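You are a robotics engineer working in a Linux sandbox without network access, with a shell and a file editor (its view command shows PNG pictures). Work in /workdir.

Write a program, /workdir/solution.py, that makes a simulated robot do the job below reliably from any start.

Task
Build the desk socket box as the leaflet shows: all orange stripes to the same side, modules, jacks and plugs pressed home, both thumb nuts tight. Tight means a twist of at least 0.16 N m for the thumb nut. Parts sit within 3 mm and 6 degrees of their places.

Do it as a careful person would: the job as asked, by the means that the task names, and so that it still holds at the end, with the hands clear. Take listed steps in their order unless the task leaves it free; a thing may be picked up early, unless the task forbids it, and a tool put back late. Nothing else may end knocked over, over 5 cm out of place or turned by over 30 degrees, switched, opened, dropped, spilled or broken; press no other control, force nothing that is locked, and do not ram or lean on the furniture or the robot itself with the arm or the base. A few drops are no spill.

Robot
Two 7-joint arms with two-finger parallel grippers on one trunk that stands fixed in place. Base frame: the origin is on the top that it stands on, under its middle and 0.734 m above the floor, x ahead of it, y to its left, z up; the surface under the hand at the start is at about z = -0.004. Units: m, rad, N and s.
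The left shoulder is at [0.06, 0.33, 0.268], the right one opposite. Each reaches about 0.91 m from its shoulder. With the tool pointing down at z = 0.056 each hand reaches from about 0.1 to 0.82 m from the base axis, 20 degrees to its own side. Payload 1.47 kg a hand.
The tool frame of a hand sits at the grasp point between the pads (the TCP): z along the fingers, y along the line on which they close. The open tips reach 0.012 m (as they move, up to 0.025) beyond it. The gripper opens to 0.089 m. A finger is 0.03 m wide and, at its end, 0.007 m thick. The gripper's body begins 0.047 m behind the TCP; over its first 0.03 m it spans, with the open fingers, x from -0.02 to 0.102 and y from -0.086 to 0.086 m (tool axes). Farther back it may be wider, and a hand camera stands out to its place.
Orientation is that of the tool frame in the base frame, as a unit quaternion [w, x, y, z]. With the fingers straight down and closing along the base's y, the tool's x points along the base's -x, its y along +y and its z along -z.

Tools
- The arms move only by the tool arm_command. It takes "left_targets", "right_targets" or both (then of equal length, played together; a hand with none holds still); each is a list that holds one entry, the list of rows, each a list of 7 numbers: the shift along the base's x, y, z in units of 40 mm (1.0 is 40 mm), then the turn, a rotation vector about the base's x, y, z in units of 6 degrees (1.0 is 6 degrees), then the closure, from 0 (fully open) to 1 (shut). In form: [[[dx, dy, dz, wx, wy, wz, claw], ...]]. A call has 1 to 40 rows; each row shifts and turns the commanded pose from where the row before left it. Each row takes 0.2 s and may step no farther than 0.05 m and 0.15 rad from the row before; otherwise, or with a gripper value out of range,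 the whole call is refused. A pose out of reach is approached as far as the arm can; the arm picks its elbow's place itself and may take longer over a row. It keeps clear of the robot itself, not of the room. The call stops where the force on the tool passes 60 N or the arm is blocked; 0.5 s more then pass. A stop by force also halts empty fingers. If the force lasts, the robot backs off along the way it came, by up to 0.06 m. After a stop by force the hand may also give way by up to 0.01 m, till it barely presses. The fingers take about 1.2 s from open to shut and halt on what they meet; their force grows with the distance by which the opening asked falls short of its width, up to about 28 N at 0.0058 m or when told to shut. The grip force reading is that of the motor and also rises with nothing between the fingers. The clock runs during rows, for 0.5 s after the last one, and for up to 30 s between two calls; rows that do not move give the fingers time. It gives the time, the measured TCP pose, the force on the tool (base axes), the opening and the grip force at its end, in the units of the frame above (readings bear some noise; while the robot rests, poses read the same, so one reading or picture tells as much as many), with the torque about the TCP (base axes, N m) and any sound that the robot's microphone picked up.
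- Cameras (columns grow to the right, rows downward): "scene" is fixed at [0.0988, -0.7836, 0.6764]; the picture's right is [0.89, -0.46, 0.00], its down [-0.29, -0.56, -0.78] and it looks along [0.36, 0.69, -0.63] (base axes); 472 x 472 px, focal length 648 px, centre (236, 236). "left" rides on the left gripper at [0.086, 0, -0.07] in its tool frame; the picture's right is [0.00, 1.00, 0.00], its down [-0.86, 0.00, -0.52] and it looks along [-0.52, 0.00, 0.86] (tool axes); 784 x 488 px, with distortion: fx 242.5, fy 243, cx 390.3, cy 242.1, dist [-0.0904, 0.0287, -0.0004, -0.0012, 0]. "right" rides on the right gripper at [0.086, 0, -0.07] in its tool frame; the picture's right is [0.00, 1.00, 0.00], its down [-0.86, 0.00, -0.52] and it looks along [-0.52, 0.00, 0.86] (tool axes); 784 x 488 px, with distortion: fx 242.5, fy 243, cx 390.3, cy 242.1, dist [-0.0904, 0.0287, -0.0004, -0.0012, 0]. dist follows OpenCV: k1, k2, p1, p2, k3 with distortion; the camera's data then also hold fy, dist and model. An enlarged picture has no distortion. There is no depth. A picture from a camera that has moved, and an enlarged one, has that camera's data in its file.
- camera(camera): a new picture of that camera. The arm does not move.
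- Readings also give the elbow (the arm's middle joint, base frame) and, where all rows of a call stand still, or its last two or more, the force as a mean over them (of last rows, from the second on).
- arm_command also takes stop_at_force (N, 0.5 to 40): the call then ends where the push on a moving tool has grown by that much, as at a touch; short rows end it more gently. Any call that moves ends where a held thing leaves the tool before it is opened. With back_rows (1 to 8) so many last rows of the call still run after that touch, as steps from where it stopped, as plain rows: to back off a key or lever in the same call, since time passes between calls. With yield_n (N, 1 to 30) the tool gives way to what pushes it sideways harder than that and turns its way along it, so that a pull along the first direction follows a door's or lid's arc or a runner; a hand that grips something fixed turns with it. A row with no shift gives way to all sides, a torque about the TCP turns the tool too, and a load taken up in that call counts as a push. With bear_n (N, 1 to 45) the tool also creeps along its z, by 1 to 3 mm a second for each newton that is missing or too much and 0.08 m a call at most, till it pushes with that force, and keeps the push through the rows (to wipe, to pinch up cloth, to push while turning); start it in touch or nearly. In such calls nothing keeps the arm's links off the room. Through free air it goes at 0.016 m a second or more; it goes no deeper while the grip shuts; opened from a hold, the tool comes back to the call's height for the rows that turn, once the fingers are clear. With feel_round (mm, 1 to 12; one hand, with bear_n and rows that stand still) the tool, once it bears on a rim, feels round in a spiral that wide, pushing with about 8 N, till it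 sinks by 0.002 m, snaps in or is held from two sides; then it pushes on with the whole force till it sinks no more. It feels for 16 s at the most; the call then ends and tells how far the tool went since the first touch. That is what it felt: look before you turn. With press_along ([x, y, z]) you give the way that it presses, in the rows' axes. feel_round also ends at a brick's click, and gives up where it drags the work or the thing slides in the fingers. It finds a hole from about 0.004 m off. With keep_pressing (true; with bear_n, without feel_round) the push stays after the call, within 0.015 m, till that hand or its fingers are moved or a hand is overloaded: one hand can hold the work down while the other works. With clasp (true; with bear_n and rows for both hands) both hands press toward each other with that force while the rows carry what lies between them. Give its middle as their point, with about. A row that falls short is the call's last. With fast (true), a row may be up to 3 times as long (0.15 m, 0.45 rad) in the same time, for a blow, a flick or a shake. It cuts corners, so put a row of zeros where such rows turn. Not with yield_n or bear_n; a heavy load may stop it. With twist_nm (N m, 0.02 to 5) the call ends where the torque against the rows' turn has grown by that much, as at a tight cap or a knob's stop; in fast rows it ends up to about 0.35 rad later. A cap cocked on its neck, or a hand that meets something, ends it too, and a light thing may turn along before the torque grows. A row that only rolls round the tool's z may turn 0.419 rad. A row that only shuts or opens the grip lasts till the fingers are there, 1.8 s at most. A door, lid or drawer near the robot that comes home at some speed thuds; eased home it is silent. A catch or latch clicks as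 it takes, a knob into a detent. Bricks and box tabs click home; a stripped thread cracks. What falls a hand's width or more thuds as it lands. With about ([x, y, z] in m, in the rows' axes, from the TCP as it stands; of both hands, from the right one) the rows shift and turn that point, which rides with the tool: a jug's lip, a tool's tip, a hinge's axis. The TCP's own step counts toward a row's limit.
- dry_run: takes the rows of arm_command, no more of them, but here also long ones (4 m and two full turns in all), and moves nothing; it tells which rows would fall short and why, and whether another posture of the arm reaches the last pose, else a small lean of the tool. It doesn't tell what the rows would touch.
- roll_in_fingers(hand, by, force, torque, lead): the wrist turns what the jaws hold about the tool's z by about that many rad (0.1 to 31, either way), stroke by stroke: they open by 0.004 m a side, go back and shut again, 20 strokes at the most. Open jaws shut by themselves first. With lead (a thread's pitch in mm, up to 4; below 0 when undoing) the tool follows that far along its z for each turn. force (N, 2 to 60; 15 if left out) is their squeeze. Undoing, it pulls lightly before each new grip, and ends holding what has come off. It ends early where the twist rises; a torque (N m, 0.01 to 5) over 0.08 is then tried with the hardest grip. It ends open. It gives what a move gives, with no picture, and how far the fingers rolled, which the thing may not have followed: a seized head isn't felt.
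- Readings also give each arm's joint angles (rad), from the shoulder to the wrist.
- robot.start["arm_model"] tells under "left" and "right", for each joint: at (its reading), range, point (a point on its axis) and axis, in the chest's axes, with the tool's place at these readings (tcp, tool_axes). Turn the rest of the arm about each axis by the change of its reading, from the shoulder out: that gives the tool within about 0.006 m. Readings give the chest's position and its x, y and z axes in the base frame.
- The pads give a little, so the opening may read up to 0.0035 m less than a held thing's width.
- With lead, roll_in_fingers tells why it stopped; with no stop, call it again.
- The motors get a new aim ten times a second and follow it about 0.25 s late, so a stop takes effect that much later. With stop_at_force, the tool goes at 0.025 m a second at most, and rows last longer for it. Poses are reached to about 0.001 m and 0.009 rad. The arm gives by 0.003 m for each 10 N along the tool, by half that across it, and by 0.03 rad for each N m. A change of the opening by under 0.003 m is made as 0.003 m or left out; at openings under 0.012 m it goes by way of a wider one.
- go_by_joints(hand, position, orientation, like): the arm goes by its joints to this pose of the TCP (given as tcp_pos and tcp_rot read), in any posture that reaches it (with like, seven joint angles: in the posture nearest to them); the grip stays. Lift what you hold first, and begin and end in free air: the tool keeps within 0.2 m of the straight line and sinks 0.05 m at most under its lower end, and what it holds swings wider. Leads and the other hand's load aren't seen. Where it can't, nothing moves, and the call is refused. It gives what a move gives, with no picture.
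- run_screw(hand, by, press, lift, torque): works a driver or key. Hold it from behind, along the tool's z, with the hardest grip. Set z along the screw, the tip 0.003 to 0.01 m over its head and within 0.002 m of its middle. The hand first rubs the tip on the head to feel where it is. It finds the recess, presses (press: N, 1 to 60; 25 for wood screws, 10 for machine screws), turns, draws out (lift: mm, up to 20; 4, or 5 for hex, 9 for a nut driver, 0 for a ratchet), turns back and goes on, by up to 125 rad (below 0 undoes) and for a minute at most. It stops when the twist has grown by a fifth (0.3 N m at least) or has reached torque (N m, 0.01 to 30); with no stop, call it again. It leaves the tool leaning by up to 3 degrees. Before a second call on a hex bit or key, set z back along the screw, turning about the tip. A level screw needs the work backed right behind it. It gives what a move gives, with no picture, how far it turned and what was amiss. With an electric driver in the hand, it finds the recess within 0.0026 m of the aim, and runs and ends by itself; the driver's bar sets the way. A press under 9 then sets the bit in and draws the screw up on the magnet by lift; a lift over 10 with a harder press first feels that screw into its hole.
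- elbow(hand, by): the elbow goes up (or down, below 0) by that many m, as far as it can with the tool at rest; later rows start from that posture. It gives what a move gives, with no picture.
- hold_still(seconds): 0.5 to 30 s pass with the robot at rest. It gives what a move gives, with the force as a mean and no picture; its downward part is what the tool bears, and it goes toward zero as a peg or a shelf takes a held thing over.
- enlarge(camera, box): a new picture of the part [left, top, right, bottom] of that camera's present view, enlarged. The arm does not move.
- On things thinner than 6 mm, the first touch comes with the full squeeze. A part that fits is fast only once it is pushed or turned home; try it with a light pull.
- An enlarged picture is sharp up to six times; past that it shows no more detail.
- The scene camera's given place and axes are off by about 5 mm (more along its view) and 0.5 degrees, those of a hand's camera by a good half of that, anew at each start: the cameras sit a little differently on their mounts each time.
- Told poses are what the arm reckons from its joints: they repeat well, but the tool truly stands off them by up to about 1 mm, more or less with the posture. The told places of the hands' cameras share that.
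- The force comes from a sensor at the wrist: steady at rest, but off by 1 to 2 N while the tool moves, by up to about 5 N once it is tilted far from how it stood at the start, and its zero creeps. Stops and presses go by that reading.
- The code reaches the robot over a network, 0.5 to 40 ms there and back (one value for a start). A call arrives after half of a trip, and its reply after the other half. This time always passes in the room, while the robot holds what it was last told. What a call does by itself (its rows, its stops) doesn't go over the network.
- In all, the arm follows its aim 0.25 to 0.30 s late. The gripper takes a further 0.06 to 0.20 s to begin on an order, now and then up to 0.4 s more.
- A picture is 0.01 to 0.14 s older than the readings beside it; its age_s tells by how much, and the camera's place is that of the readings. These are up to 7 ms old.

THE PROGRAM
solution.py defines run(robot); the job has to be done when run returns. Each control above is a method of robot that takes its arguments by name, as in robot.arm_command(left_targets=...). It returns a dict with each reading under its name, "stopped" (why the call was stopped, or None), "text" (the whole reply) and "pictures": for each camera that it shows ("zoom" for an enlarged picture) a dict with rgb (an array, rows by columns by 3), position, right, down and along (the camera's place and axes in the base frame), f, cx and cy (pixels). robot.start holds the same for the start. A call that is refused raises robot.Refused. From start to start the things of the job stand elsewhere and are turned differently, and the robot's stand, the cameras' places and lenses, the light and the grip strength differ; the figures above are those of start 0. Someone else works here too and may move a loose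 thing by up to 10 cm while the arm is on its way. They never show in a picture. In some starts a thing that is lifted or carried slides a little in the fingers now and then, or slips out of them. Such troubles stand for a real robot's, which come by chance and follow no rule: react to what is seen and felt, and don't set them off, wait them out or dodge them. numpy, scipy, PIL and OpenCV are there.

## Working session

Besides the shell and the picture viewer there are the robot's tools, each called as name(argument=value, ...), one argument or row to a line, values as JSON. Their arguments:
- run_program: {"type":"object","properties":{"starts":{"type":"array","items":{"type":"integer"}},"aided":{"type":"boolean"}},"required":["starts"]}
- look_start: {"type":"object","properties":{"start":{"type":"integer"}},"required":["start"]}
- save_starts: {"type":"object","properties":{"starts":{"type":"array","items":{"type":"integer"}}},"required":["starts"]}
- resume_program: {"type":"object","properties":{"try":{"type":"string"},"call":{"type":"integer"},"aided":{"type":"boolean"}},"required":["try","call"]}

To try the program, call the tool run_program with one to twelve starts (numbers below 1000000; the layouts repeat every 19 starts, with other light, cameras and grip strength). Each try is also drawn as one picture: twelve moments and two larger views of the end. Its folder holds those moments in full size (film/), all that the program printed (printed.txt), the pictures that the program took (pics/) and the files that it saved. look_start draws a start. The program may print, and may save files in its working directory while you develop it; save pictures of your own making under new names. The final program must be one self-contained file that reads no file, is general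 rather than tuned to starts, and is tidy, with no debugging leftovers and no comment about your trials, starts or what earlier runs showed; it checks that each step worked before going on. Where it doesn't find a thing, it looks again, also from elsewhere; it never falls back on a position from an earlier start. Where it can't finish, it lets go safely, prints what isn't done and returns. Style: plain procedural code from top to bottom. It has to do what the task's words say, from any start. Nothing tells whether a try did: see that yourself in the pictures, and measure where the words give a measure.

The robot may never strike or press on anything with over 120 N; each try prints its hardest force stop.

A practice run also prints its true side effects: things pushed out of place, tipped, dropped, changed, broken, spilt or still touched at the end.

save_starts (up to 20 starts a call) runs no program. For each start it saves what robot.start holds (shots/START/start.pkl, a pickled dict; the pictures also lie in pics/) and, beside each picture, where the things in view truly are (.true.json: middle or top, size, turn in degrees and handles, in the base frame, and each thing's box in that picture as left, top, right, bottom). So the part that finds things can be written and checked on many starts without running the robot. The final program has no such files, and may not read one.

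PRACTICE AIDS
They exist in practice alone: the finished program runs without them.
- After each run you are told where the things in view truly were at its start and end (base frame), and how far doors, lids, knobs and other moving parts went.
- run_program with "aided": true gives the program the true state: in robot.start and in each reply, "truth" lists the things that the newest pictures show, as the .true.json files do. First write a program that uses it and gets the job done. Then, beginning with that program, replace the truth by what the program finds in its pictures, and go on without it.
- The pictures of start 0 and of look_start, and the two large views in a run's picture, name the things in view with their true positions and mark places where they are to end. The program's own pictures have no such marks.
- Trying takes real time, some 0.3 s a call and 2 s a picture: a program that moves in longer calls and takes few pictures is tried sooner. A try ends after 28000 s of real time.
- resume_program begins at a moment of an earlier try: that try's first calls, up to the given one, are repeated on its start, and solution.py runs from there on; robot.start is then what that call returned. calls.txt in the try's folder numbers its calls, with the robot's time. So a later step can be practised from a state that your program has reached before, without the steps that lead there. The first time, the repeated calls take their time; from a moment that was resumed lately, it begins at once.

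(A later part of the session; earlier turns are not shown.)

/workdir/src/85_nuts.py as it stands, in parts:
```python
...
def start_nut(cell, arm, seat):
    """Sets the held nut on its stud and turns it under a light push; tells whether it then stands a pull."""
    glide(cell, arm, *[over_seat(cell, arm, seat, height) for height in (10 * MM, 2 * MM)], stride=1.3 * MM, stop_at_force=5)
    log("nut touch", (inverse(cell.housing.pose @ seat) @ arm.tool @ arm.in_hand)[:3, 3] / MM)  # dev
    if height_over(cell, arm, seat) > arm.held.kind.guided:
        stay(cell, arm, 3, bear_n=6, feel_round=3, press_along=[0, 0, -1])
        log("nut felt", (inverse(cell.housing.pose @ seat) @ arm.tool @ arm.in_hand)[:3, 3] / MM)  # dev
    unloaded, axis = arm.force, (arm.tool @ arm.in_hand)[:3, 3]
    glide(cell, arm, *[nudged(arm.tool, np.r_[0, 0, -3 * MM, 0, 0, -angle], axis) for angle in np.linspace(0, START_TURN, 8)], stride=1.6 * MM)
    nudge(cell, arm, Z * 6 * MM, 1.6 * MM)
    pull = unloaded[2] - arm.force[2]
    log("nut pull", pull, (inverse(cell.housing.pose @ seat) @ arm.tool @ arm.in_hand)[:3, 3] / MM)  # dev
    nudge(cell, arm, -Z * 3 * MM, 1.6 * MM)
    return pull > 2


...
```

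run_program(
  starts=[27,28,29,31,34,36,37,39,41,42,43,44],
)

```text
start 27: the program ran to its end; ended at 1470 s after 902 calls; force stops 1, the hardest at 60 N; side effects: none; picture: runs/031_start27/film.png
truly, at the start (base frame, m): socket housing middle [0.305, -0.117, 0.025], turned -79.0 degrees; end cap middle [0.237, -0.334, 0.018], turned 51.0 degrees; end cap middle [0.642, -0.427, 0.018], turned 9.0 degrees; switch module middle [0.238, 0.125, 0.015], turned -78.0 degrees; socket module middle [0.463, 0.16, 0.014], turned -100.0 degrees; socket module middle [0.185, 0.235, 0.014], turned 28.0 degrees; charging module middle [0.457, 0.306, 0.014], turned -62.0 degrees; data module middle [0.347, 0.348, 0.014], turned -148.0 degrees; phone module middle [0.134, 0.05, 0.014], turned 7.0 degrees; network jack middle [0.415, -0.013, 0.006], turned 133.0 degrees; network jack middle [0.343, 0.102, 0.006], turned -54.0 degrees; network jack middle [0.315, 0.201, 0.006], turned 0.0 degrees; network jack middle [0.402, -0.215, 0.006], turned 144.0 degrees; tablet charger middle [0.339, -0.43, 0.011], turned 175.0 degrees; power adaptor middle [0.403, -0.567, 0.013], turned 80.0 degrees; stick light middle [0.493, -0.488, 0.036], turned -80.0 degrees
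truly, at the end (base frame, m): socket housing middle [0.299, -0.11, 0.025], turned -79.0 degrees; end cap middle [0.269, 0.054, 0.024], turned 100.0 degrees; end cap middle [0.329, -0.274, 0.024], turned -78.0 degrees; switch module middle [0.277, 0.008, 0.037], turned -79.0 degrees; socket module middle [0.285, -0.04, 0.036], turned -79.0 degrees; socket module middle [0.294, -0.087, 0.036], turned -80.0 degrees; charging module middle [0.303, -0.134, 0.036], turned -79.0 degrees; data module middle [0.312, -0.181, 0.036], turned -79.0 degrees; phone module middle [0.321, -0.228, 0.036], turned -79.0 degrees; network jack middle [0.312, -0.17, 0.049], turned -79.0 degrees; network jack middle [0.316, -0.191, 0.049], turned -79.0 degrees; network jack middle [0.321, -0.218, 0.049], turned 101.0 degrees; network jack middle [0.324, -0.238, 0.049], turned 99.0 degrees; tablet charger middle [0.287, -0.039, 0.064], turned -79.0 degrees; power adaptor middle [0.296, -0.086, 0.067], turned -80.0 degrees; stick light middle [0.311, -0.132, 0.066], turned -79.0 degrees
The socket box is built.

start 28: the program ran to its end; ended at 2306 s after 1335 calls; force stops 1, the hardest at 87 N; side effects: none; picture: runs/031_start28/film.png
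truly, at the start (base frame, m): socket housing middle [0.279, -0.079, 0.02], turned -89.0 degrees; end cap middle [0.237, -0.359, 0.013], turned -140.0 degrees; end cap middle [0.278, -0.549, 0.013], turned -165.0 degrees; switch module middle [0.413, 0.166, 0.01], turned 99.0 degrees; socket module middle [0.331, 0.191, 0.009], turned 152.0 degrees; socket module middle [0.429, 0.063, 0.009], turned 7.0 degrees; charging module middle [0.442, 0.272, 0.009], turned 20.0 degrees; data module middle [0.293, 0.319, 0.009], turned -82.0 degrees; phone module middle [0.186, 0.116, 0.009], turned -154.0 degrees; network jack middle [0.152, -0.113, 0.001], turned 166.0 degrees; network jack middle [0.416, 0.342, 0.001], turned 119.0 degrees; network jack middle [0.519, -0.359, 0.001], turned -73.0 degrees; network jack middle [0.36, 0.033, 0.001], turned -21.0 degrees; tablet charger middle [0.089, -0.124, 0.006], turned 25.0 degrees; power adaptor middle [0.381, -0.066, 0.008], turned -139.0 degrees; stick light middle [0.403, -0.433, 0.031], turned -99.0 degrees
truly, at the end (base frame, m): socket housing middle [0.283, -0.089, 0.02], turned -89.0 degrees; end cap middle [0.28, 0.077, 0.019], turned 90.0 degrees; end cap middle [0.287, -0.256, 0.019], turned -89.0 degrees; switch module middle [0.281, 0.031, 0.032], turned -89.0 degrees; socket module middle [0.282, -0.017, 0.031], turned -89.0 degrees; socket module middle [0.283, -0.065, 0.031], turned -89.0 degrees; charging module middle [0.284, -0.113, 0.031], turned -89.0 degrees; data module middle [0.285, -0.161, 0.031], turned -89.0 degrees; phone module middle [0.286, -0.209, 0.031], turned -89.0 degrees; network jack middle [0.287, -0.151, 0.044], turned 91.0 degrees; network jack middle [0.287, -0.172,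 0.044], turned 92.0 degrees; network jack middle [0.288, -0.199, 0.044], turned -89.0 degrees; network jack middle [0.288, -0.22, 0.044], turned 91.0 degrees; tablet charger middle [0.089, -0.124, 0.006], turned 25.0 degrees; power adaptor middle [0.381, -0.066, 0.008], turned -139.0 degrees; stick light middle [0.403, -0.433, 0.031], turned -99.0 degrees
Not done: thumb nut, thumb nut, charger, adaptor, stick light

start 29: the program ran to its end; ended at 1615 s after 988 calls; force stops 2, the hardest at 60 N; side effects: none; picture: runs/031_start29/film.png
truly, at the start (base frame, m): socket housing middle [0.34, -0.217, 0.022], turned 89.0 degrees; end cap middle [0.146, -0.431, 0.015], turned -150.0 degrees; end cap middle [0.234, -0.655, 0.015], turned -157.0 degrees; switch module middle [0.251, 0.021, 0.013], turned -13.0 degrees; socket module middle [0.49, 0.211, 0.011], turned -114.0 degrees; socket module middle [0.437, 0.106, 0.011], turned -69.0 degrees; charging module middle [0.368, 0.121, 0.011], turned -88.0 degrees; data module middle [0.444, 0.003, 0.011], turned -108.0 degrees; network jack middle [0.258, -0.232, 0.003], turned -33.0 degrees; network jack middle [0.424, -0.27, 0.003], turned 40.0 degrees; network jack middle [0.572, -0.482, 0.003], turned -158.0 degrees; network jack middle [0.466, -0.317, 0.003], turned 84.0 degrees; tablet charger middle [0.353, -0.536, 0.008], turned 77.0 degrees; power adaptor middle [0.423, -0.654, 0.01], turned 102.0 degrees; stick light middle [0.439, -0.569, 0.034], turned -92.0 degrees; thumb nut middle [0.22, -0.296, 0.002], turned 166.0 degrees
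truly, at the end (base frame, m): socket housing middle [0.34, -0.216, 0.022], turned 89.0 degrees; end cap middle [0.338, -0.383, 0.021], turned -89.0 degrees; end cap middle [0.342, -0.049, 0.021], turned 89.0 degrees; switch module middle [0.338, -0.336, 0.035], turned 89.0 degrees; socket module middle [0.339, -0.288, 0.033], turned 89.0 degrees; socket module middle [0.34, -0.24, 0.033], turned 89.0 degrees; charging module middle [0.34, -0.192, 0.033], turned 89.0 degrees; data module middle [0.341, -0.144, 0.033], turned 89.0 degrees; phone module middle [0.341, -0.096, 0.033], turned 89.0 degrees; network jack middle [0.339, -0.154, 0.046], turned -91.0 degrees; network jack middle [0.339, -0.133, 0.046], turned 89.0 degrees; network jack middle [0.339, -0.106, 0.046], turned -91.0 degrees; network jack middle [0.34, -0.085, 0.046], turned -90.0 degrees; tablet charger middle [0.337, -0.288, 0.061], turned -91.0 degrees; power adaptor middle [0.338, -0.24, 0.065], turned -91.0 degrees; stick light middle [0.332, -0.192, 0.063], turned 91.0 degrees
The socket box is built.

start 31: the program ran to its end; ended at 378 s after 223 calls; force stops 0; side effects: none; picture: runs/031_start31/film.png
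truly, at the start (base frame, m): socket housing middle [0.285, -0.006, 0.025], turned -73.0 degrees; end cap middle [0.351, -0.249, 0.018], turned 34.0 degrees; end cap middle [0.385, -0.374, 0.018], turned -139.0 degrees; switch module middle [0.411, 0.367, 0.016], turned 142.0 degrees; socket module middle [0.167, 0.517, 0.014], turned 53.0 degrees; socket module middle [0.187, 0.262, 0.014], turned -63.0 degrees; charging module middle [0.103, -0.022, 0.014], turned 158.0 degrees; data module middle [0.333, 0.356, 0.014], turned 39.0 degrees; phone module middle [0.397, 0.489, 0.014], turned -167.0 degrees; network jack middle [0.139, 0.147, 0.007], turned 124.0 degrees; network jack middle [0.347, 0.144, 0.007], turned 8.0 degrees; network jack middle [0.187, -0.082, 0.007], turned -86.0 degrees; network jack middle [0.266, 0.219, 0.007], turned -101.0 degrees; tablet charger middle [0.178, 0.013, 0.011], turned 97.0 degrees; power adaptor middle [0.484, -0.188, 0.013], turned -176.0 degrees; stick light middle [0.467, -0.333, 0.037], turned -76.0 degrees
truly, at the end (base frame, m): socket housing middle [0.285, -0.006, 0.025], turned -73.0 degrees; end cap middle [0.351, -0.249, 0.018], turned 34.0 degrees; end cap middle [0.385, -0.374, 0.018], turned -139.0 degrees; switch module middle [0.25, 0.109, 0.038], turned -72.0 degrees; socket module middle [0.264, 0.063, 0.037], turned -73.0 degrees; socket module middle [0.362, 0.242, 0.014], turned -41.0 degrees; charging module middle [0.103, -0.022, 0.014], turned 158.0 degrees; data module middle [0.307, -0.075, 0.037], turned -73.0 degrees; phone module middle [0.321, -0.12, 0.037], turned -73.0 degrees; network jack middle [0.139, 0.147, 0.007], turned 124.0 degrees; network jack middle [0.347, 0.144,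 0.007], turned 8.0 degrees; network jack middle [0.187, -0.082, 0.007], turned -86.0 degrees; network jack middle [0.266, 0.219, 0.007], turned -101.0 degrees; tablet charger middle [0.178, 0.013, 0.011], turned 97.0 degrees; power adaptor middle [0.484, -0.188, 0.013], turned -176.0 degrees; stick light middle [0.467, -0.333, 0.037], turned -76.0 degrees
While withdrawing: found no clear way for the left arm
While withdrawing: found no clear way for the left arm
While withdrawing: found no clear way for the left arm
While withdrawing: found no clear way for the left arm
While withdrawing: found no clear way for the left arm
Not done: red socket module, charging module, yellow jack, green jack, purple jack, red jack, end cap, end cap, thumb nut, thumb nut, charger, adaptor, stick light

start 34: the program ran to its end; ended at 1442 s after 886 calls; force stops 0; side effects: none; picture: runs/031_start34/film.png
truly, at the start (base frame, m): socket housing middle [0.354, -0.03, 0.021], turned 102.0 degrees; end cap middle [0.362, -0.341, 0.014], turned -162.0 degrees; end cap middle [0.554, -0.332, 0.014], turned 18.0 degrees; switch module middle [0.429, 0.494, 0.012], turned 172.0 degrees; socket module middle [0.359, 0.293, 0.01], turned -157.0 degrees; socket module middle [0.441, 0.0, 0.01], turned 119.0 degrees; charging module middle [0.445, 0.111, 0.01], turned -66.0 degrees; data module middle [0.541, 0.286, 0.01], turned 59.0 degrees; phone module middle [0.227, 0.327, 0.01], turned 86.0 degrees; network jack middle [0.359, 0.221, 0.003], turned 30.0 degrees; network jack middle [0.153, 0.195, 0.003], turned 101.0 degrees; network jack middle [0.492, -0.064, 0.003], turned 46.0 degrees; network jack middle [0.481, 0.223, 0.003], turned 139.0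 degrees; tablet charger middle [0.199, -0.309, 0.007], turned -19.0 degrees; power adaptor middle [0.261, -0.514, 0.009], turned 25.0 degrees; stick light middle [0.489, -0.381, 0.033], turned -83.0 degrees
truly, at the end (base frame, m): socket housing middle [0.353, -0.029, 0.021], turned 101.0 degrees; end cap middle [0.384, -0.193, 0.02], turned -79.0 degrees; end cap middle [0.323, 0.135, 0.02], turned 100.0 degrees; switch module middle [0.375, -0.147, 0.034], turned 101.0 degrees; socket module middle [0.366, -0.1, 0.032], turned 101.0 degrees; socket module middle [0.357, -0.052, 0.032], turned 101.0 degrees; charging module middle [0.348, -0.005, 0.032], turned 101.0 degrees; data module middle [0.34, 0.042, 0.032], turned 101.0 degrees; phone module middle [0.331, 0.089, 0.032], turned 101.0 degrees; network jack middle [0.34, 0.031, 0.045], turned 101.0 degrees; network jack middle [0.336, 0.052, 0.045], turned 100.0 degrees; network jack middle [0.331, 0.079, 0.045], turned 101.0 degrees; network jack middle [0.327, 0.099, 0.045], turned -80.0 degrees; tablet charger middle [0.364, -0.1, 0.06], turned -79.0 degrees; power adaptor middle [0.355, -0.052, 0.064], turned 101.0 degrees; stick light middle [0.341, -0.007, 0.062], turned 101.0 degrees
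The socket box is built.

start 36: the program ran to its end; ended at 1480 s after 922 calls; force stops 0; side effects: none; picture: runs/031_start36/film.png
truly, at the start (base frame, m): socket housing middle [0.299, 0.056, 0.019], turned -102.0 degrees; end cap middle [0.205, 0.187, 0.012], turned -103.0 degrees; end cap middle [0.26, -0.191, 0.012], turned -113.0 degrees; switch module middle [0.494, 0.351, 0.009], turned -108.0 degrees; socket module middle [0.115, 0.179, 0.008], turned 141.0 degrees; socket module middle [0.399, 0.369, 0.008], turned -24.0 degrees; charging module middle [0.192, 0.419, 0.008], turned -87.0 degrees; data module middle [0.457, 0.478, 0.008], turned 61.0 degrees; phone module middle [0.438, 0.2, 0.008], turned -8.0 degrees; network jack middle [0.382, 0.291, 0.0], turned -127.0 degrees; network jack middle [0.348, 0.394, 0.0], turned -63.0 degrees; network jack middle [0.384, -0.085, 0.0], turned 8.0 degrees; network jack middle [0.569, 0.27, 0.0], turned 166.0 degrees; tablet charger middle [0.117, -0.147, 0.005], turned -149.0 degrees; power adaptor middle [0.413, -0.344, 0.007], turned -176.0 degrees; stick light middle [0.315, -0.302, 0.03], turned -104.0 degrees
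truly, at the end (base frame, m): socket housing middle [0.298, 0.055, 0.019], turned -102.0 degrees; end cap middle [0.334, 0.218, 0.018], turned 78.0 degrees; end cap middle [0.263, -0.107, 0.018], turned -102.0 degrees; switch module middle [0.324, 0.172, 0.031], turned -102.0 degrees; socket module middle [0.313, 0.125, 0.03], turned -102.0 degrees; socket module middle [0.303, 0.078, 0.03], turned -102.0 degrees; charging module middle [0.293, 0.031, 0.03], turned -102.0 degrees; data module middle [0.282, -0.015, 0.03], turned -103.0 degrees; phone module middle [0.272, -0.062, 0.03], turned -102.0 degrees; network jack middle [0.287, -0.006, 0.043], turned -102.0 degrees; network jack middle [0.282, -0.026, 0.043], turned -103.0 degrees; network jack middle [0.276, -0.053, 0.043], turned 78.0 degrees; network jack middle [0.272, -0.073, 0.043], turned 77.0 degrees; tablet charger middle [0.315, 0.125, 0.057], turned -102.0 degrees; power adaptor middle [0.305, 0.078, 0.062], turned -102.0 degrees; stick light middle [0.301, 0.03, 0.06], turned 77.0 degrees
The socket box is built.

start 37: the program ran to its end; ended at 1920 s after 1144 calls; force stops 1, the hardest at 64 N; side effects: none; picture: runs/031_start37/film.png
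truly, at the start (base frame, m): socket housing middle [0.357, -0.16, 0.022], turned -87.0 degrees; end cap middle [0.265, -0.466, 0.015], turned -25.0 degrees; end cap middle [0.258, -0.242, 0.015], turned -68.0 degrees; switch module middle [0.344, 0.243, 0.012], turned 17.0 degrees; socket module middle [0.482, -0.093, 0.011], turned 54.0 degrees; socket module middle [0.301, 0.157, 0.011], turned -76.0 degrees; charging module middle [0.243, 0.242, 0.011], turned 165.0 degrees; data module middle [0.436, 0.407, 0.011], turned 58.0 degrees; phone module middle [0.138, 0.078, 0.011], turned -168.0 degrees; network jack middle [0.462, 0.1, 0.003], turned 110.0 degrees; network jack middle [0.48, 0.214, 0.003], turned 87.0 degrees; network jack middle [0.466, -0.002, 0.003], turned 171.0 degrees; network jack middle [0.225, -0.107, 0.003], turned -150.0 degrees; tablet charger middle [0.662, -0.398, 0.008], turned -133.0 degrees; power adaptor middle [0.448, -0.163, 0.01], turned 19.0 degrees; stick light middle [0.501, -0.466, 0.033], turned -83.0 degrees
truly, at the end (base frame, m): socket housing middle [0.352, -0.16, 0.022], turned -88.0 degrees; end cap middle [0.346, 0.007, 0.021], turned 92.0 degrees; end cap middle [0.358, -0.326, 0.021], turned -87.0 degrees; switch module middle [0.348, -0.04, 0.034], turned -88.0 degrees; socket module middle [0.35, -0.088, 0.033], turned -88.0 degrees; socket module middle [0.351, -0.136, 0.033], turned -88.0 degrees; charging module middle [0.353, -0.184, 0.033], turned -88.0 degrees; data module middle [0.354, -0.232, 0.033], turned -88.0 degrees; phone module middle [0.356, -0.28, 0.033], turned -88.0 degrees; network jack middle [0.356, -0.221, 0.046], turned 92.0 degrees; network jack middle [0.357, -0.242, 0.046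], turned -88.0 degrees; network jack middle [0.358, -0.269, 0.046], turned 92.0 degrees; network jack middle [0.358, -0.29, 0.046], turned 94.0 degrees; tablet charger middle [0.352, -0.088, 0.06], turned -88.0 degrees; power adaptor middle [0.353, -0.136, 0.064], turned 92.0 degrees; stick light middle [0.361, -0.183, 0.063], turned -88.0 degrees
The socket box is built.

start 39: the program ran to its end; ended at 956 s after 615 calls; force stops 0; side effects: none; picture: runs/031_start39/film.png
truly, at the start (base frame, m): socket housing middle [0.335, -0.025, 0.026], turned -101.0 degrees; end cap middle [0.086, -0.188, 0.019], turned -5.0 degrees; end cap middle [0.161, -0.197, 0.019], turned -3.0 degrees; switch module middle [0.293, 0.284, 0.017], turned 110.0 degrees; socket module middle [0.204, 0.065, 0.015], turned -52.0 degrees; socket module middle [0.372, 0.437, 0.015], turned -97.0 degrees; charging module middle [0.556, 0.492, 0.015], turned 1.0 degrees; data module middle [0.368, 0.245, 0.015], turned 2.0 degrees; phone module middle [0.455, 0.218, 0.015], turned -120.0 degrees; network jack middle [0.597, 0.283, 0.007], turned 143.0 degrees; network jack middle [0.503, 0.375, 0.007], turned 51.0 degrees; network jack middle [0.125, 0.004, 0.007], turned -27.0 degrees; network jack middle [0.503, 0.138, 0.007], turned -63.0 degrees; tablet charger middle [0.429, -0.076, 0.012], turned -165.0 degrees; power adaptor middle [0.277, -0.294, 0.014], turned 64.0 degrees; stick light middle [0.384, -0.334, 0.038], turned -92.0 degrees
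truly, at the end (base frame, m): socket housing middle [0.335, -0.025, 0.026], turned -101.0 degrees; end cap middle [0.079, -0.188, 0.019], turned -6.0 degrees; end cap middle [0.366, 0.138, 0.025], turned 79.0 degrees; switch module middle [0.357, 0.093, 0.039], turned -101.0 degrees; socket module middle [0.349, 0.046, 0.037], turned -101.0 degrees; socket module middle [0.34, -0.001, 0.037], turned -101.0 degrees; charging module middle [0.331, -0.048, 0.037], turned -101.0 degrees; data module middle [0.322, -0.096, 0.037], turned -101.0 degrees; phone module middle [0.313, -0.143, 0.037], turned -101.0 degrees; network jack middle [0.326, -0.086, 0.05], turned 80.0 degrees; network jack middle [0.322, -0.106, 0.05], turned -100.0 degrees; network jack middle [0.317, -0.133, 0.051], turned -101.0 degrees; network jack middle [0.313, -0.153, 0.05], turned 79.0 degrees; tablet charger middle [0.429, -0.076, 0.012], turned -165.0 degrees; power adaptor middle [0.277, -0.294, 0.014], turned 64.0 degrees; stick light middle [0.384, -0.334, 0.038], turned -92.0 degrees
Not done: end cap, thumb nut, thumb nut, charger, adaptor, stick light

start 41: the program ran to its end; ended at 2386 s after 1361 calls; force stops 0; side effects: none; picture: runs/031_start41/film.png
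truly, at the start (base frame, m): socket housing middle [0.325, 0.111, 0.021], turned -103.0 degrees; end cap middle [0.09, -0.016, 0.014], turned -25.0 degrees; end cap middle [0.288, -0.308, 0.014], turned -79.0 degrees; switch module middle [0.357, 0.688, 0.012], turned 175.0 degrees; socket module middle [0.185, 0.373, 0.01], turned 103.0 degrees; socket module middle [0.453, 0.357, 0.01], turned 134.0 degrees; charging module middle [0.433, 0.138, 0.01], turned 126.0 degrees; data module middle [0.29, 0.613, 0.01], turned -120.0 degrees; phone module middle [0.227, 0.248, 0.01], turned 132.0 degrees; network jack middle [0.401, 0.431, 0.002], turned -14.0 degrees; network jack middle [0.29, 0.465, 0.002], turned -28.0 degrees; network jack middle [0.428, -0.18, 0.002], turned -179.0 degrees; network jack middle [0.483, 0.202, 0.002], turned 155.0 degrees; tablet charger middle [0.214, -0.254, 0.007], turned -3.0 degrees; power adaptor middle [0.133, -0.168, 0.009], turned -155.0 degrees; stick light middle [0.347, -0.208, 0.033], turned -106.0 degrees
truly, at the end (base frame, m): socket housing middle [0.332, 0.126, 0.021], turned -103.0 degrees; end cap middle [0.296, -0.036, 0.02], turned -102.0 degrees; end cap middle [0.369, 0.289, 0.02], turned 77.0 degrees; switch module middle [0.359, 0.243, 0.034], turned -103.0 degrees; socket module middle [0.348, 0.196, 0.032], turned -103.0 degrees; socket module middle [0.338, 0.15, 0.032], turned -103.0 degrees; charging module middle [0.327, 0.103, 0.032], turned -102.0 degrees; data module middle [0.317, 0.056, 0.032], turned -103.0 degrees; phone module middle [0.306, 0.009, 0.032], turned -103.0 degrees; network jack middle [0.321, 0.066, 0.045], turned -102.0 degrees; network jack middle [0.316, 0.045, 0.045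], turned -103.0 degrees; network jack middle [0.311, 0.019, 0.045], turned -103.0 degrees; network jack middle [0.306, -0.002, 0.045], turned 78.0 degrees; tablet charger middle [0.214, -0.254, 0.007], turned -3.0 degrees; power adaptor middle [0.133, -0.168, 0.009], turned -155.0 degrees; stick light middle [0.347, -0.208, 0.033], turned -106.0 degrees
Not done: thumb nut, charger, adaptor, stick light

start 42: the program ran to its end; ended at 1475 s after 901 calls; force stops 0; side effects: none; picture: runs/031_start42/film.png
truly, at the start (base frame, m): socket housing middle [0.362, 0.027, 0.025], turned -100.0 degrees; end cap middle [0.21, -0.07, 0.018], turned 156.0 degrees; end cap middle [0.253, -0.337, 0.018], turned -56.0 degrees; switch module middle [0.437, 0.26, 0.016], turned 150.0 degrees; socket module middle [0.651, 0.37, 0.014], turned 136.0 degrees; socket module middle [0.201, 0.392, 0.014], turned 115.0 degrees; charging module middle [0.249, 0.109, 0.014], turned -88.0 degrees; data module middle [0.576, 0.288, 0.014], turned 23.0 degrees; phone module middle [0.335, 0.447, 0.014], turned 121.0 degrees; network jack middle [0.428, 0.36, 0.007], turned 136.0 degrees; network jack middle [0.357, 0.332, 0.007], turned -5.0 degrees; network jack middle [0.424, -0.08, 0.007], turned 162.0 degrees; network jack middle [0.471, -0.029, 0.007], turned -7.0 degrees; tablet charger middle [0.191, -0.227, 0.011], turned -17.0 degrees; power adaptor middle [0.466, -0.131, 0.013], turned 133.0 degrees; stick light middle [0.405, -0.364, 0.037], turned -102.0 degrees
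truly, at the end (base frame, m): socket housing middle [0.356, 0.024, 0.025], turned -101.0 degrees; end cap middle [0.388, 0.188, 0.024], turned 78.0 degrees; end cap middle [0.324, -0.14, 0.024], turned -99.0 degrees; switch module middle [0.379, 0.142, 0.038], turned -101.0 degrees; socket module middle [0.37, 0.095, 0.036], turned -101.0 degrees; socket module middle [0.36, 0.048, 0.036], turned -101.0 degrees; charging module middle [0.351, 0.001, 0.036], turned -101.0 degrees; data module middle [0.342, -0.046, 0.036], turned -101.0 degrees; phone module middle [0.332, -0.093, 0.036], turned -101.0 degrees; network jack middle [0.346, -0.036, 0.049], turned -100.0 degrees; network jack middle [0.342, -0.057, 0.049], turned 79.0 degrees; network jack middle [0.336, -0.084, 0.049], turned -101.0 degrees; network jack middle [0.332, -0.104, 0.049], turned -101.0 degrees; tablet charger middle [0.372, 0.095, 0.064], turned -101.0 degrees; power adaptor middle [0.362, 0.047, 0.068], turned 79.0 degrees; stick light middle [0.359, -0.001, 0.066], turned 79.0 degrees
The socket box is built.

start 43: the program ran to its end; ended at 527 s after 330 calls; force stops 0; side effects: none; picture: runs/031_start43/film.png
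truly, at the start (base frame, m): socket housing middle [0.283, -0.27, 0.023], turned -104.0 degrees; end cap middle [0.435, -0.676, 0.016], turned 21.0 degrees; end cap middle [0.21, -0.698, 0.016], turned -84.0 degrees; switch module middle [0.34, -0.023, 0.014], turned 1.0 degrees; socket module middle [0.43, -0.04, 0.012], turned -151.0 degrees; socket module middle [0.54, 0.054, 0.012], turned 75.0 degrees; charging module middle [0.175, -0.096, 0.012], turned 152.0 degrees; data module middle [0.199, 0.176, 0.012], turned 157.0 degrees; phone module middle [0.328, 0.13, 0.012], turned -152.0 degrees; network jack middle [0.207, -0.257, 0.004], turned 53.0 degrees; network jack middle [0.455, 0.048, 0.004], turned 170.0 degrees; network jack middle [0.25, -0.036, 0.004], turned -74.0 degrees; network jack middle [0.388, -0.277, 0.004], turned 53.0 degrees; tablet charger middle [0.197, -0.528, 0.009], turned -149.0 degrees; power adaptor middle [0.065, -0.544, 0.011], turned -61.0 degrees; stick light middle [0.318, -0.57, 0.035], turned -114.0 degrees
truly, at the end (base frame, m): socket housing middle [0.297, -0.246, 0.023], turned -102.0 degrees; end cap middle [0.435, -0.676, 0.016], turned 21.0 degrees; end cap middle [0.21, -0.698, 0.016], turned -84.0 degrees; switch module middle [0.322, -0.129, 0.036], turned -102.0 degrees; socket module middle [0.312, -0.176, 0.034], turned -102.0 degrees; socket module middle [0.302, -0.222, 0.034], turned -102.0 degrees; charging module middle [0.292, -0.269, 0.034], turned -102.0 degrees; data module middle [0.199, 0.176, 0.012], turned 157.0 degrees; phone module middle [0.328, 0.13, 0.012], turned -152.0 degrees; network jack middle [0.228, -0.117, 0.004], turned 56.0 degrees; network jack middle [0.455, 0.048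, 0.004], turned 170.0 degrees; network jack middle [0.25, -0.036, 0.004], turned -74.0 degrees; network jack middle [0.273, 0.048, 0.004], turned 0.0 degrees; tablet charger middle [0.197, -0.528, 0.009], turned -149.0 degrees; power adaptor middle [0.065, -0.544, 0.011], turned -61.0 degrees; stick light middle [0.318, -0.57, 0.035], turned -114.0 degrees
Not done: data module, phone module, yellow jack, green jack, purple jack, red jack, end cap, end cap, thumb nut, thumb nut, charger, adaptor, stick light

start 44: the program ran to its end; ended at 1477 s after 912 calls; force stops 0; side effects: none; picture: runs/031_start44/film.png
truly, at the start (base frame, m): socket housing middle [0.296, -0.101, 0.02], turned 83.0 degrees; end cap middle [0.534, -0.406, 0.013], turned 4.0 degrees; end cap middle [0.303, -0.362, 0.013], turned 33.0 degrees; switch module middle [0.32, 0.28, 0.011], turned -5.0 degrees; socket module middle [0.3, 0.348, 0.009], turned 83.0 degrees; socket module middle [0.395, 0.18, 0.009], turned 141.0 degrees; charging module middle [0.404, 0.004, 0.009], turned 60.0 degrees; data module middle [0.629, 0.207, 0.009], turned -121.0 degrees; phone module middle [0.472, 0.097, 0.009], turned -80.0 degrees; network jack middle [0.195, 0.185, 0.002], turned -91.0 degrees; network jack middle [0.481, 0.229, 0.002], turned 98.0 degrees; network jack middle [0.168, -0.018, 0.002], turned 79.0 degrees; network jack middle [0.161, 0.078, 0.002], turned 57.0 degrees; tablet charger middle [0.209, -0.403, 0.006], turned 94.0 degrees; power adaptor middle [0.432, -0.095, 0.008], turned -58.0 degrees; stick light middle [0.394, -0.423, 0.032], turned -100.0 degrees
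truly, at the end (base frame, m): socket housing middle [0.317, -0.099, 0.02], turned 89.0 degrees; end cap middle [0.32, 0.068, 0.019], turned 89.0 degrees; end cap middle [0.315, -0.265, 0.019], turned -91.0 degrees; switch module middle [0.315, -0.219, 0.033], turned 89.0 degrees; socket module middle [0.316, -0.171, 0.032], turned 89.0 degrees; socket module middle [0.317, -0.123, 0.032], turned 89.0 degrees; charging module middle [0.317, -0.075, 0.032], turned 89.0 degrees; data module middle [0.318, -0.027, 0.032], turned 89.0 degrees; phone module middle [0.319, 0.021, 0.032], turned 89.0 degrees; network jack middle [0.316, -0.037, 0.045], turned -91.0 degrees; network jack middle [0.316, -0.016, 0.045], turned 89.0 degrees; network jack middle [0.317, 0.011, 0.045], turned -91.0 degrees; network jack middle [0.317, 0.032, 0.045], turned 89.0 degrees; tablet charger middle [0.314, -0.171, 0.059], turned -91.0 degrees; power adaptor middle [0.315, -0.123, 0.063], turned -91.0 degrees; stick light middle [0.309, -0.075, 0.061], turned 90.0 degrees
The socket box is built.
```

```bash
cd /workdir; tail -3 /tmp/mem.txt; sort -k2 -n /tmp/mem.txt | tail -1; dev/B 031 | sed 's/[0-9]* SLID:[a-z ]*\(x[0-9]\)*; //g' | cut -c1-900; grep -h leant runs/031*/log.txt | cut -c1-160
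```

```text
11:33:55 582 0.32
11:35:55 380 0.27
11:37:55 378 0.15
10:51:54 2223 12.70
start27: 482 felt:green jack; 588 felt:purple jack; 738 end cap isn't where it was; 786 felt:end cap; 995 right arm didn't arrive: None x2; 1449 felt:stick light; 1469 END cpu 206
start28: 147 felt:switch; 411 felt:phone; 581 felt:green jack; 711 felt:purple jack; 788 felt:red jack; 868 felt:end cap; 912 nut felt:thumb nut; 927 nut isn't on its stud; 1008 thumb nut isn't where it was; 1023 thumb nut slipped out of fingers; 1152 can't find thumb nut; 1221 nut felt:thumb nut; 1240 nut isn't on its stud; 1365 can't find thumb nut; 1382 thumb nut isn't where it was; 1496 can't find thumb nut; 1504 found no way to carry thumb nut; 1532 thumb nut isn't where it was; 1648 can't find thumb nut x6; 2021 found no way to carry thumb nut; 2137 can't find thumb nut x3; 2305 END cpu 480
start29: 558 felt:green jack; 776 felt:red jack; 1588 felt:stick light; 1615 END cpu 167
start31: 134 white socket isn't where it was; 236 found no clear way for left arm x19; 377 END cpu 111
start34: 429 felt:yellow jack; 495 felt:green jack; 565 felt:purple jack; 660 felt:red jack; 704 felt:end cap; 804 nut felt:thumb nut; 1442 END cpu 207
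start36: 215 red socket isn't where it was; 279 charging isn't where it was; 721 felt:red jack; 1480 END cpu 188
start37: 218 red socket isn't where it was; 584 fingers missed purple jack; 658 can't see how purple jack sits in fingers; 672 purple jack isn't where it was; 757 purple jack isn't what it seemed; 803 can't find purple jack; 850 felt:purple jack x2; 919 purple jack isn't home x2; 968 purple jack isn't where it was; 1037 fingers missed end cap x2; 1128 felt:end cap x4; 1180 end cap didn't go in; 1231 felt:end cap; 1468 nut felt:thumb nut; 1919 END cpu 268
start39: 208 felt:red socket; 448 green jack isn't what it seemed; 612 felt:purple jack; 759 felt:end cap; 783 fingers missed end cap x10; 956 END cpu 160
start41: 214 can't see how white socket sits in fingers x6; 437 white socket isn't where it was; 692 felt:green jack; 773 felt:purple jack; 894 felt:red jack; 1030 can't find end cap; 1076 felt:end cap; 1337 nut isn't on its stud; 1446 can't find thumb nut x9; 2385 END cpu 515
start42: 723 felt:end cap x2; 791 thumb nut isn't where it was; 1027 nut felt:thumb nut; 1474 END cpu 218
start43: 127 white socket isn't what it seemed; 160 something lies where thumb nut was to be put down; 494 found no hold on housing x19; 527 END cpu 97
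start44: 408 felt:phone; 1477 END cpu 182
```

```bash
cd /workdir; dev/T 031_start28 885 945 170 | grep -v travel | cut -c1-170; echo; dev/T 031_start28 1200 1242 170 | grep -v travel| cut -c1-170;  echo; dev/T 031_start41 1300 1350 170 | grep -v travel| cut -c1-170; grep -h "nut touch\|nut pull\|nut felt" runs/031_*/log.txt | cut -c9-60 | tr -s ' ' | tr '\n' ' ' | sed 's/nut touch/\nT/g'
```

```text
885.7 load thumb nut 0.87 [0.04 0.00 0.] [0.01 -0.06 -0.00] or 0.88 [-0.21 0.00 0.23] -0.52 {p118}
891.1 load thumb nut 0.83 [0.01 -0.03 -0.00] [0.00 -0.02 -0.00] or 0.85 [-0.38 -0.04 0.35] -0.40 {p119}
891.1 seat seen 0.82 [0.79 1.86 0.32] 0.07 {p120}
895.5 >> stopped in row 9 TOUCH
895.5 nut touch [-0.42 -0.78 8.15]
912.6 >> the right tool went since the first touch: [-0.00, 0.00, -0.00]
912.6 nut felt [6.86 5.98 5.43]
917.7 nut pull 6.4 [3.64 6.32 5.52]
921.8 strokes right 0 [-245. -485.]
927.0 seat seen 0.85 [2.05 -5.26 0.06] -0.16 {p121}
927.0 nut seen 0.12 [-0.16 0.01 5.33] 10.99
927.0 SETBACK the nut isn't on its stud
932.0 housing [284.54 -91.44 -8.25] [-0.04 -0.36 -88.53] 0.85 {p122}
937.1 housing [283.43 -91.70 -7.92] [-0.35 -0.40 -88.57] 0.87 {p123}
937.1 in seat thumb nut 0.10
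937.1 search ['thumb nut'] [0.291 0.075 0.007]
944.2 in seat thumb nut 0.15 {p124}
944.2 search ['thumb nut'] [0.321 -0.405 0.007]

1200.9 load thumb nut 0.79 [-0.00 -0.04 -0.03] [-0.03 -0.03 0.00] or 0.81 [0.08 -0.05 -0.12] -0.17 {p163}
1200.9 seat seen 0.72 [1.07 -0.11 -0.35] 0.12 {p164}
1203.2 >> stopped in row 6 TOUCH
1204.5 >> stopped in row 4 TOUCH
1204.5 nut touch [-0.00 -0.33 17.40]
1221.6 >> the right tool went since the first touch: [-0.00, -0.00, -0.00]
1221.6 nut felt [0.71 1.55 13.38]
1226.7 nut pull 6.2 [-0.36 2.71 13.08]
1230.8 strokes left 0 [-355. -595.]
1240.5 seat seen 0.47 [-0.33 2.41 0.22] -0.83 {p165}
1240.5 nut seen 0.13 [0.01 0.00 -4.53] 14.84
1240.5 SETBACK the nut isn't on its stud

1301.3 inspect thumb nut -> thumb nut 0.82 0.83 0.84 [0.05 0.02 -0.06] [0.22 -0.22 0.19] {p160,161}
1307.5 gripped thumb nut 23.9 of 24.2 off [-0.06 0.36 -0.12] [0.08 -0.12 -0.08] [0.4 0.2 0.3] 27.6
1308.8 load thumb nut 0.84 [0.12 0.01 0.10] [0.00 -0.06 0.00] or 0.86 [0.43 0.03 -0.16] -0.09 {p162}
1311.0 load thumb nut 0.79 [0.03 0.00 0.04] [-0.02 -0.03 0.00] or 0.80 [0.69 -0.03 -0.52] 0.59 {p163}
1311.0 seat seen 0.51 [1.73 -0.50 -0.44] 0.27 {p164}
1318.9 nut touch [-0.03 0.39 3.47]
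1324.0 nut pull 2.7 [-1.18 0.29 5.06]
1328.2 strokes right -0.00 [-325. -385.]
1337.2 seat seen 0.85 [6.35 11.12 -1.03] 0.69 {p165}
1337.2 nut seen 0.14 [-0.01 0.06 -1.29] 13.82
1337.2 SETBACK the nut isn't on its stud
1346.0 housing [332.44 126.73 -5.73] [-0.23 0.40 -102.62] 0.83 {p166}
1348.7 housing [332.49 126.59 -5.78] [-0.28 0.37 -102.59] 0.83 {p167}
1348.7 in seat thumb nut 0.34
1348.7 search ['thumb nut'] [0.262 -0.045 0.009]
ut touch [0.166 0.568 6.674] ut pull 9.5 [0.391 0.754 6.105] ut touch [ 1.822 -0.432 6.498] ut pull 8.3 [2.059 0.473 6.603] ut touch [-0.423 -0.785 8.156] ut felt [6.867 5.981 5.431] ut pull 6.4 [3.647 6.328 5.521] ut touch [-0.003 -0.336 17.407] ut felt [ 0.715 1.558 13.385] ut pull 6.2 [-0.36 2.712 13.085] ut touch [ 1.178 -0.033 6.765] ut pull 8.4 [1.514 0.416 6.664] ut touch [-0.438 0.051 5.998] ut pull 6.5 [-0.496 -0.166 5.843] ut touch [-0.22 0.314 8.415] ut felt [-3.992 -3.636 6.956] ut pull 4.2 [-3.769 -2.757 6.801] ut touch [0.377 0.878 6.048] ut pull 6.5 [0.576 1.18 5.974] ut touch [0.808 0.648 6.066] ut pull 6.0 [0.666 0.819 6.786] ut touch [-0.181 -0.646 5.963] ut pull 7.6 [-0.412 -1.056 5.662] ut touch [-0.38 -0.654 5.983] ut pull 8.1 [-0.869 -1.376 5.905] ut touch [ 0.287 -0.174 7.712] ut felt [-2.517 -3.424 4.637] ut pull 6.2 [-2.568 -5.877 4.381] ut touch [-1.12 -1.073 6.012] ut pull 5.9 [ 0.116 -0.407 7.484] ut touch [-0.03 0.397 3.471] ut pull 2.7 [-1.186 0.29 5.062] ut touch [-0.269 0.224 6.231] ut pull 4.5 [-0.135 0.813 5.855] ut touch [ 0.357 -0.026 8.263] ut felt [-1.413 -2.75 5.338] ut pull 4.7 [-2.081 -4.05 5.221] ut touch [0.446 0.196 5.498] ut pull 9.2 [0.879 0.943 6.04 ] ut touch [-0.296 -0.344 5.724] ut pull 6.8 [-0.537 -1.004 6.658] 
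```

```bash
cd /workdir; dev/V 031_start28 3 0.6 120 121 122 164 165 031_start41 164 165 166 167
```

```text
(no output)
```

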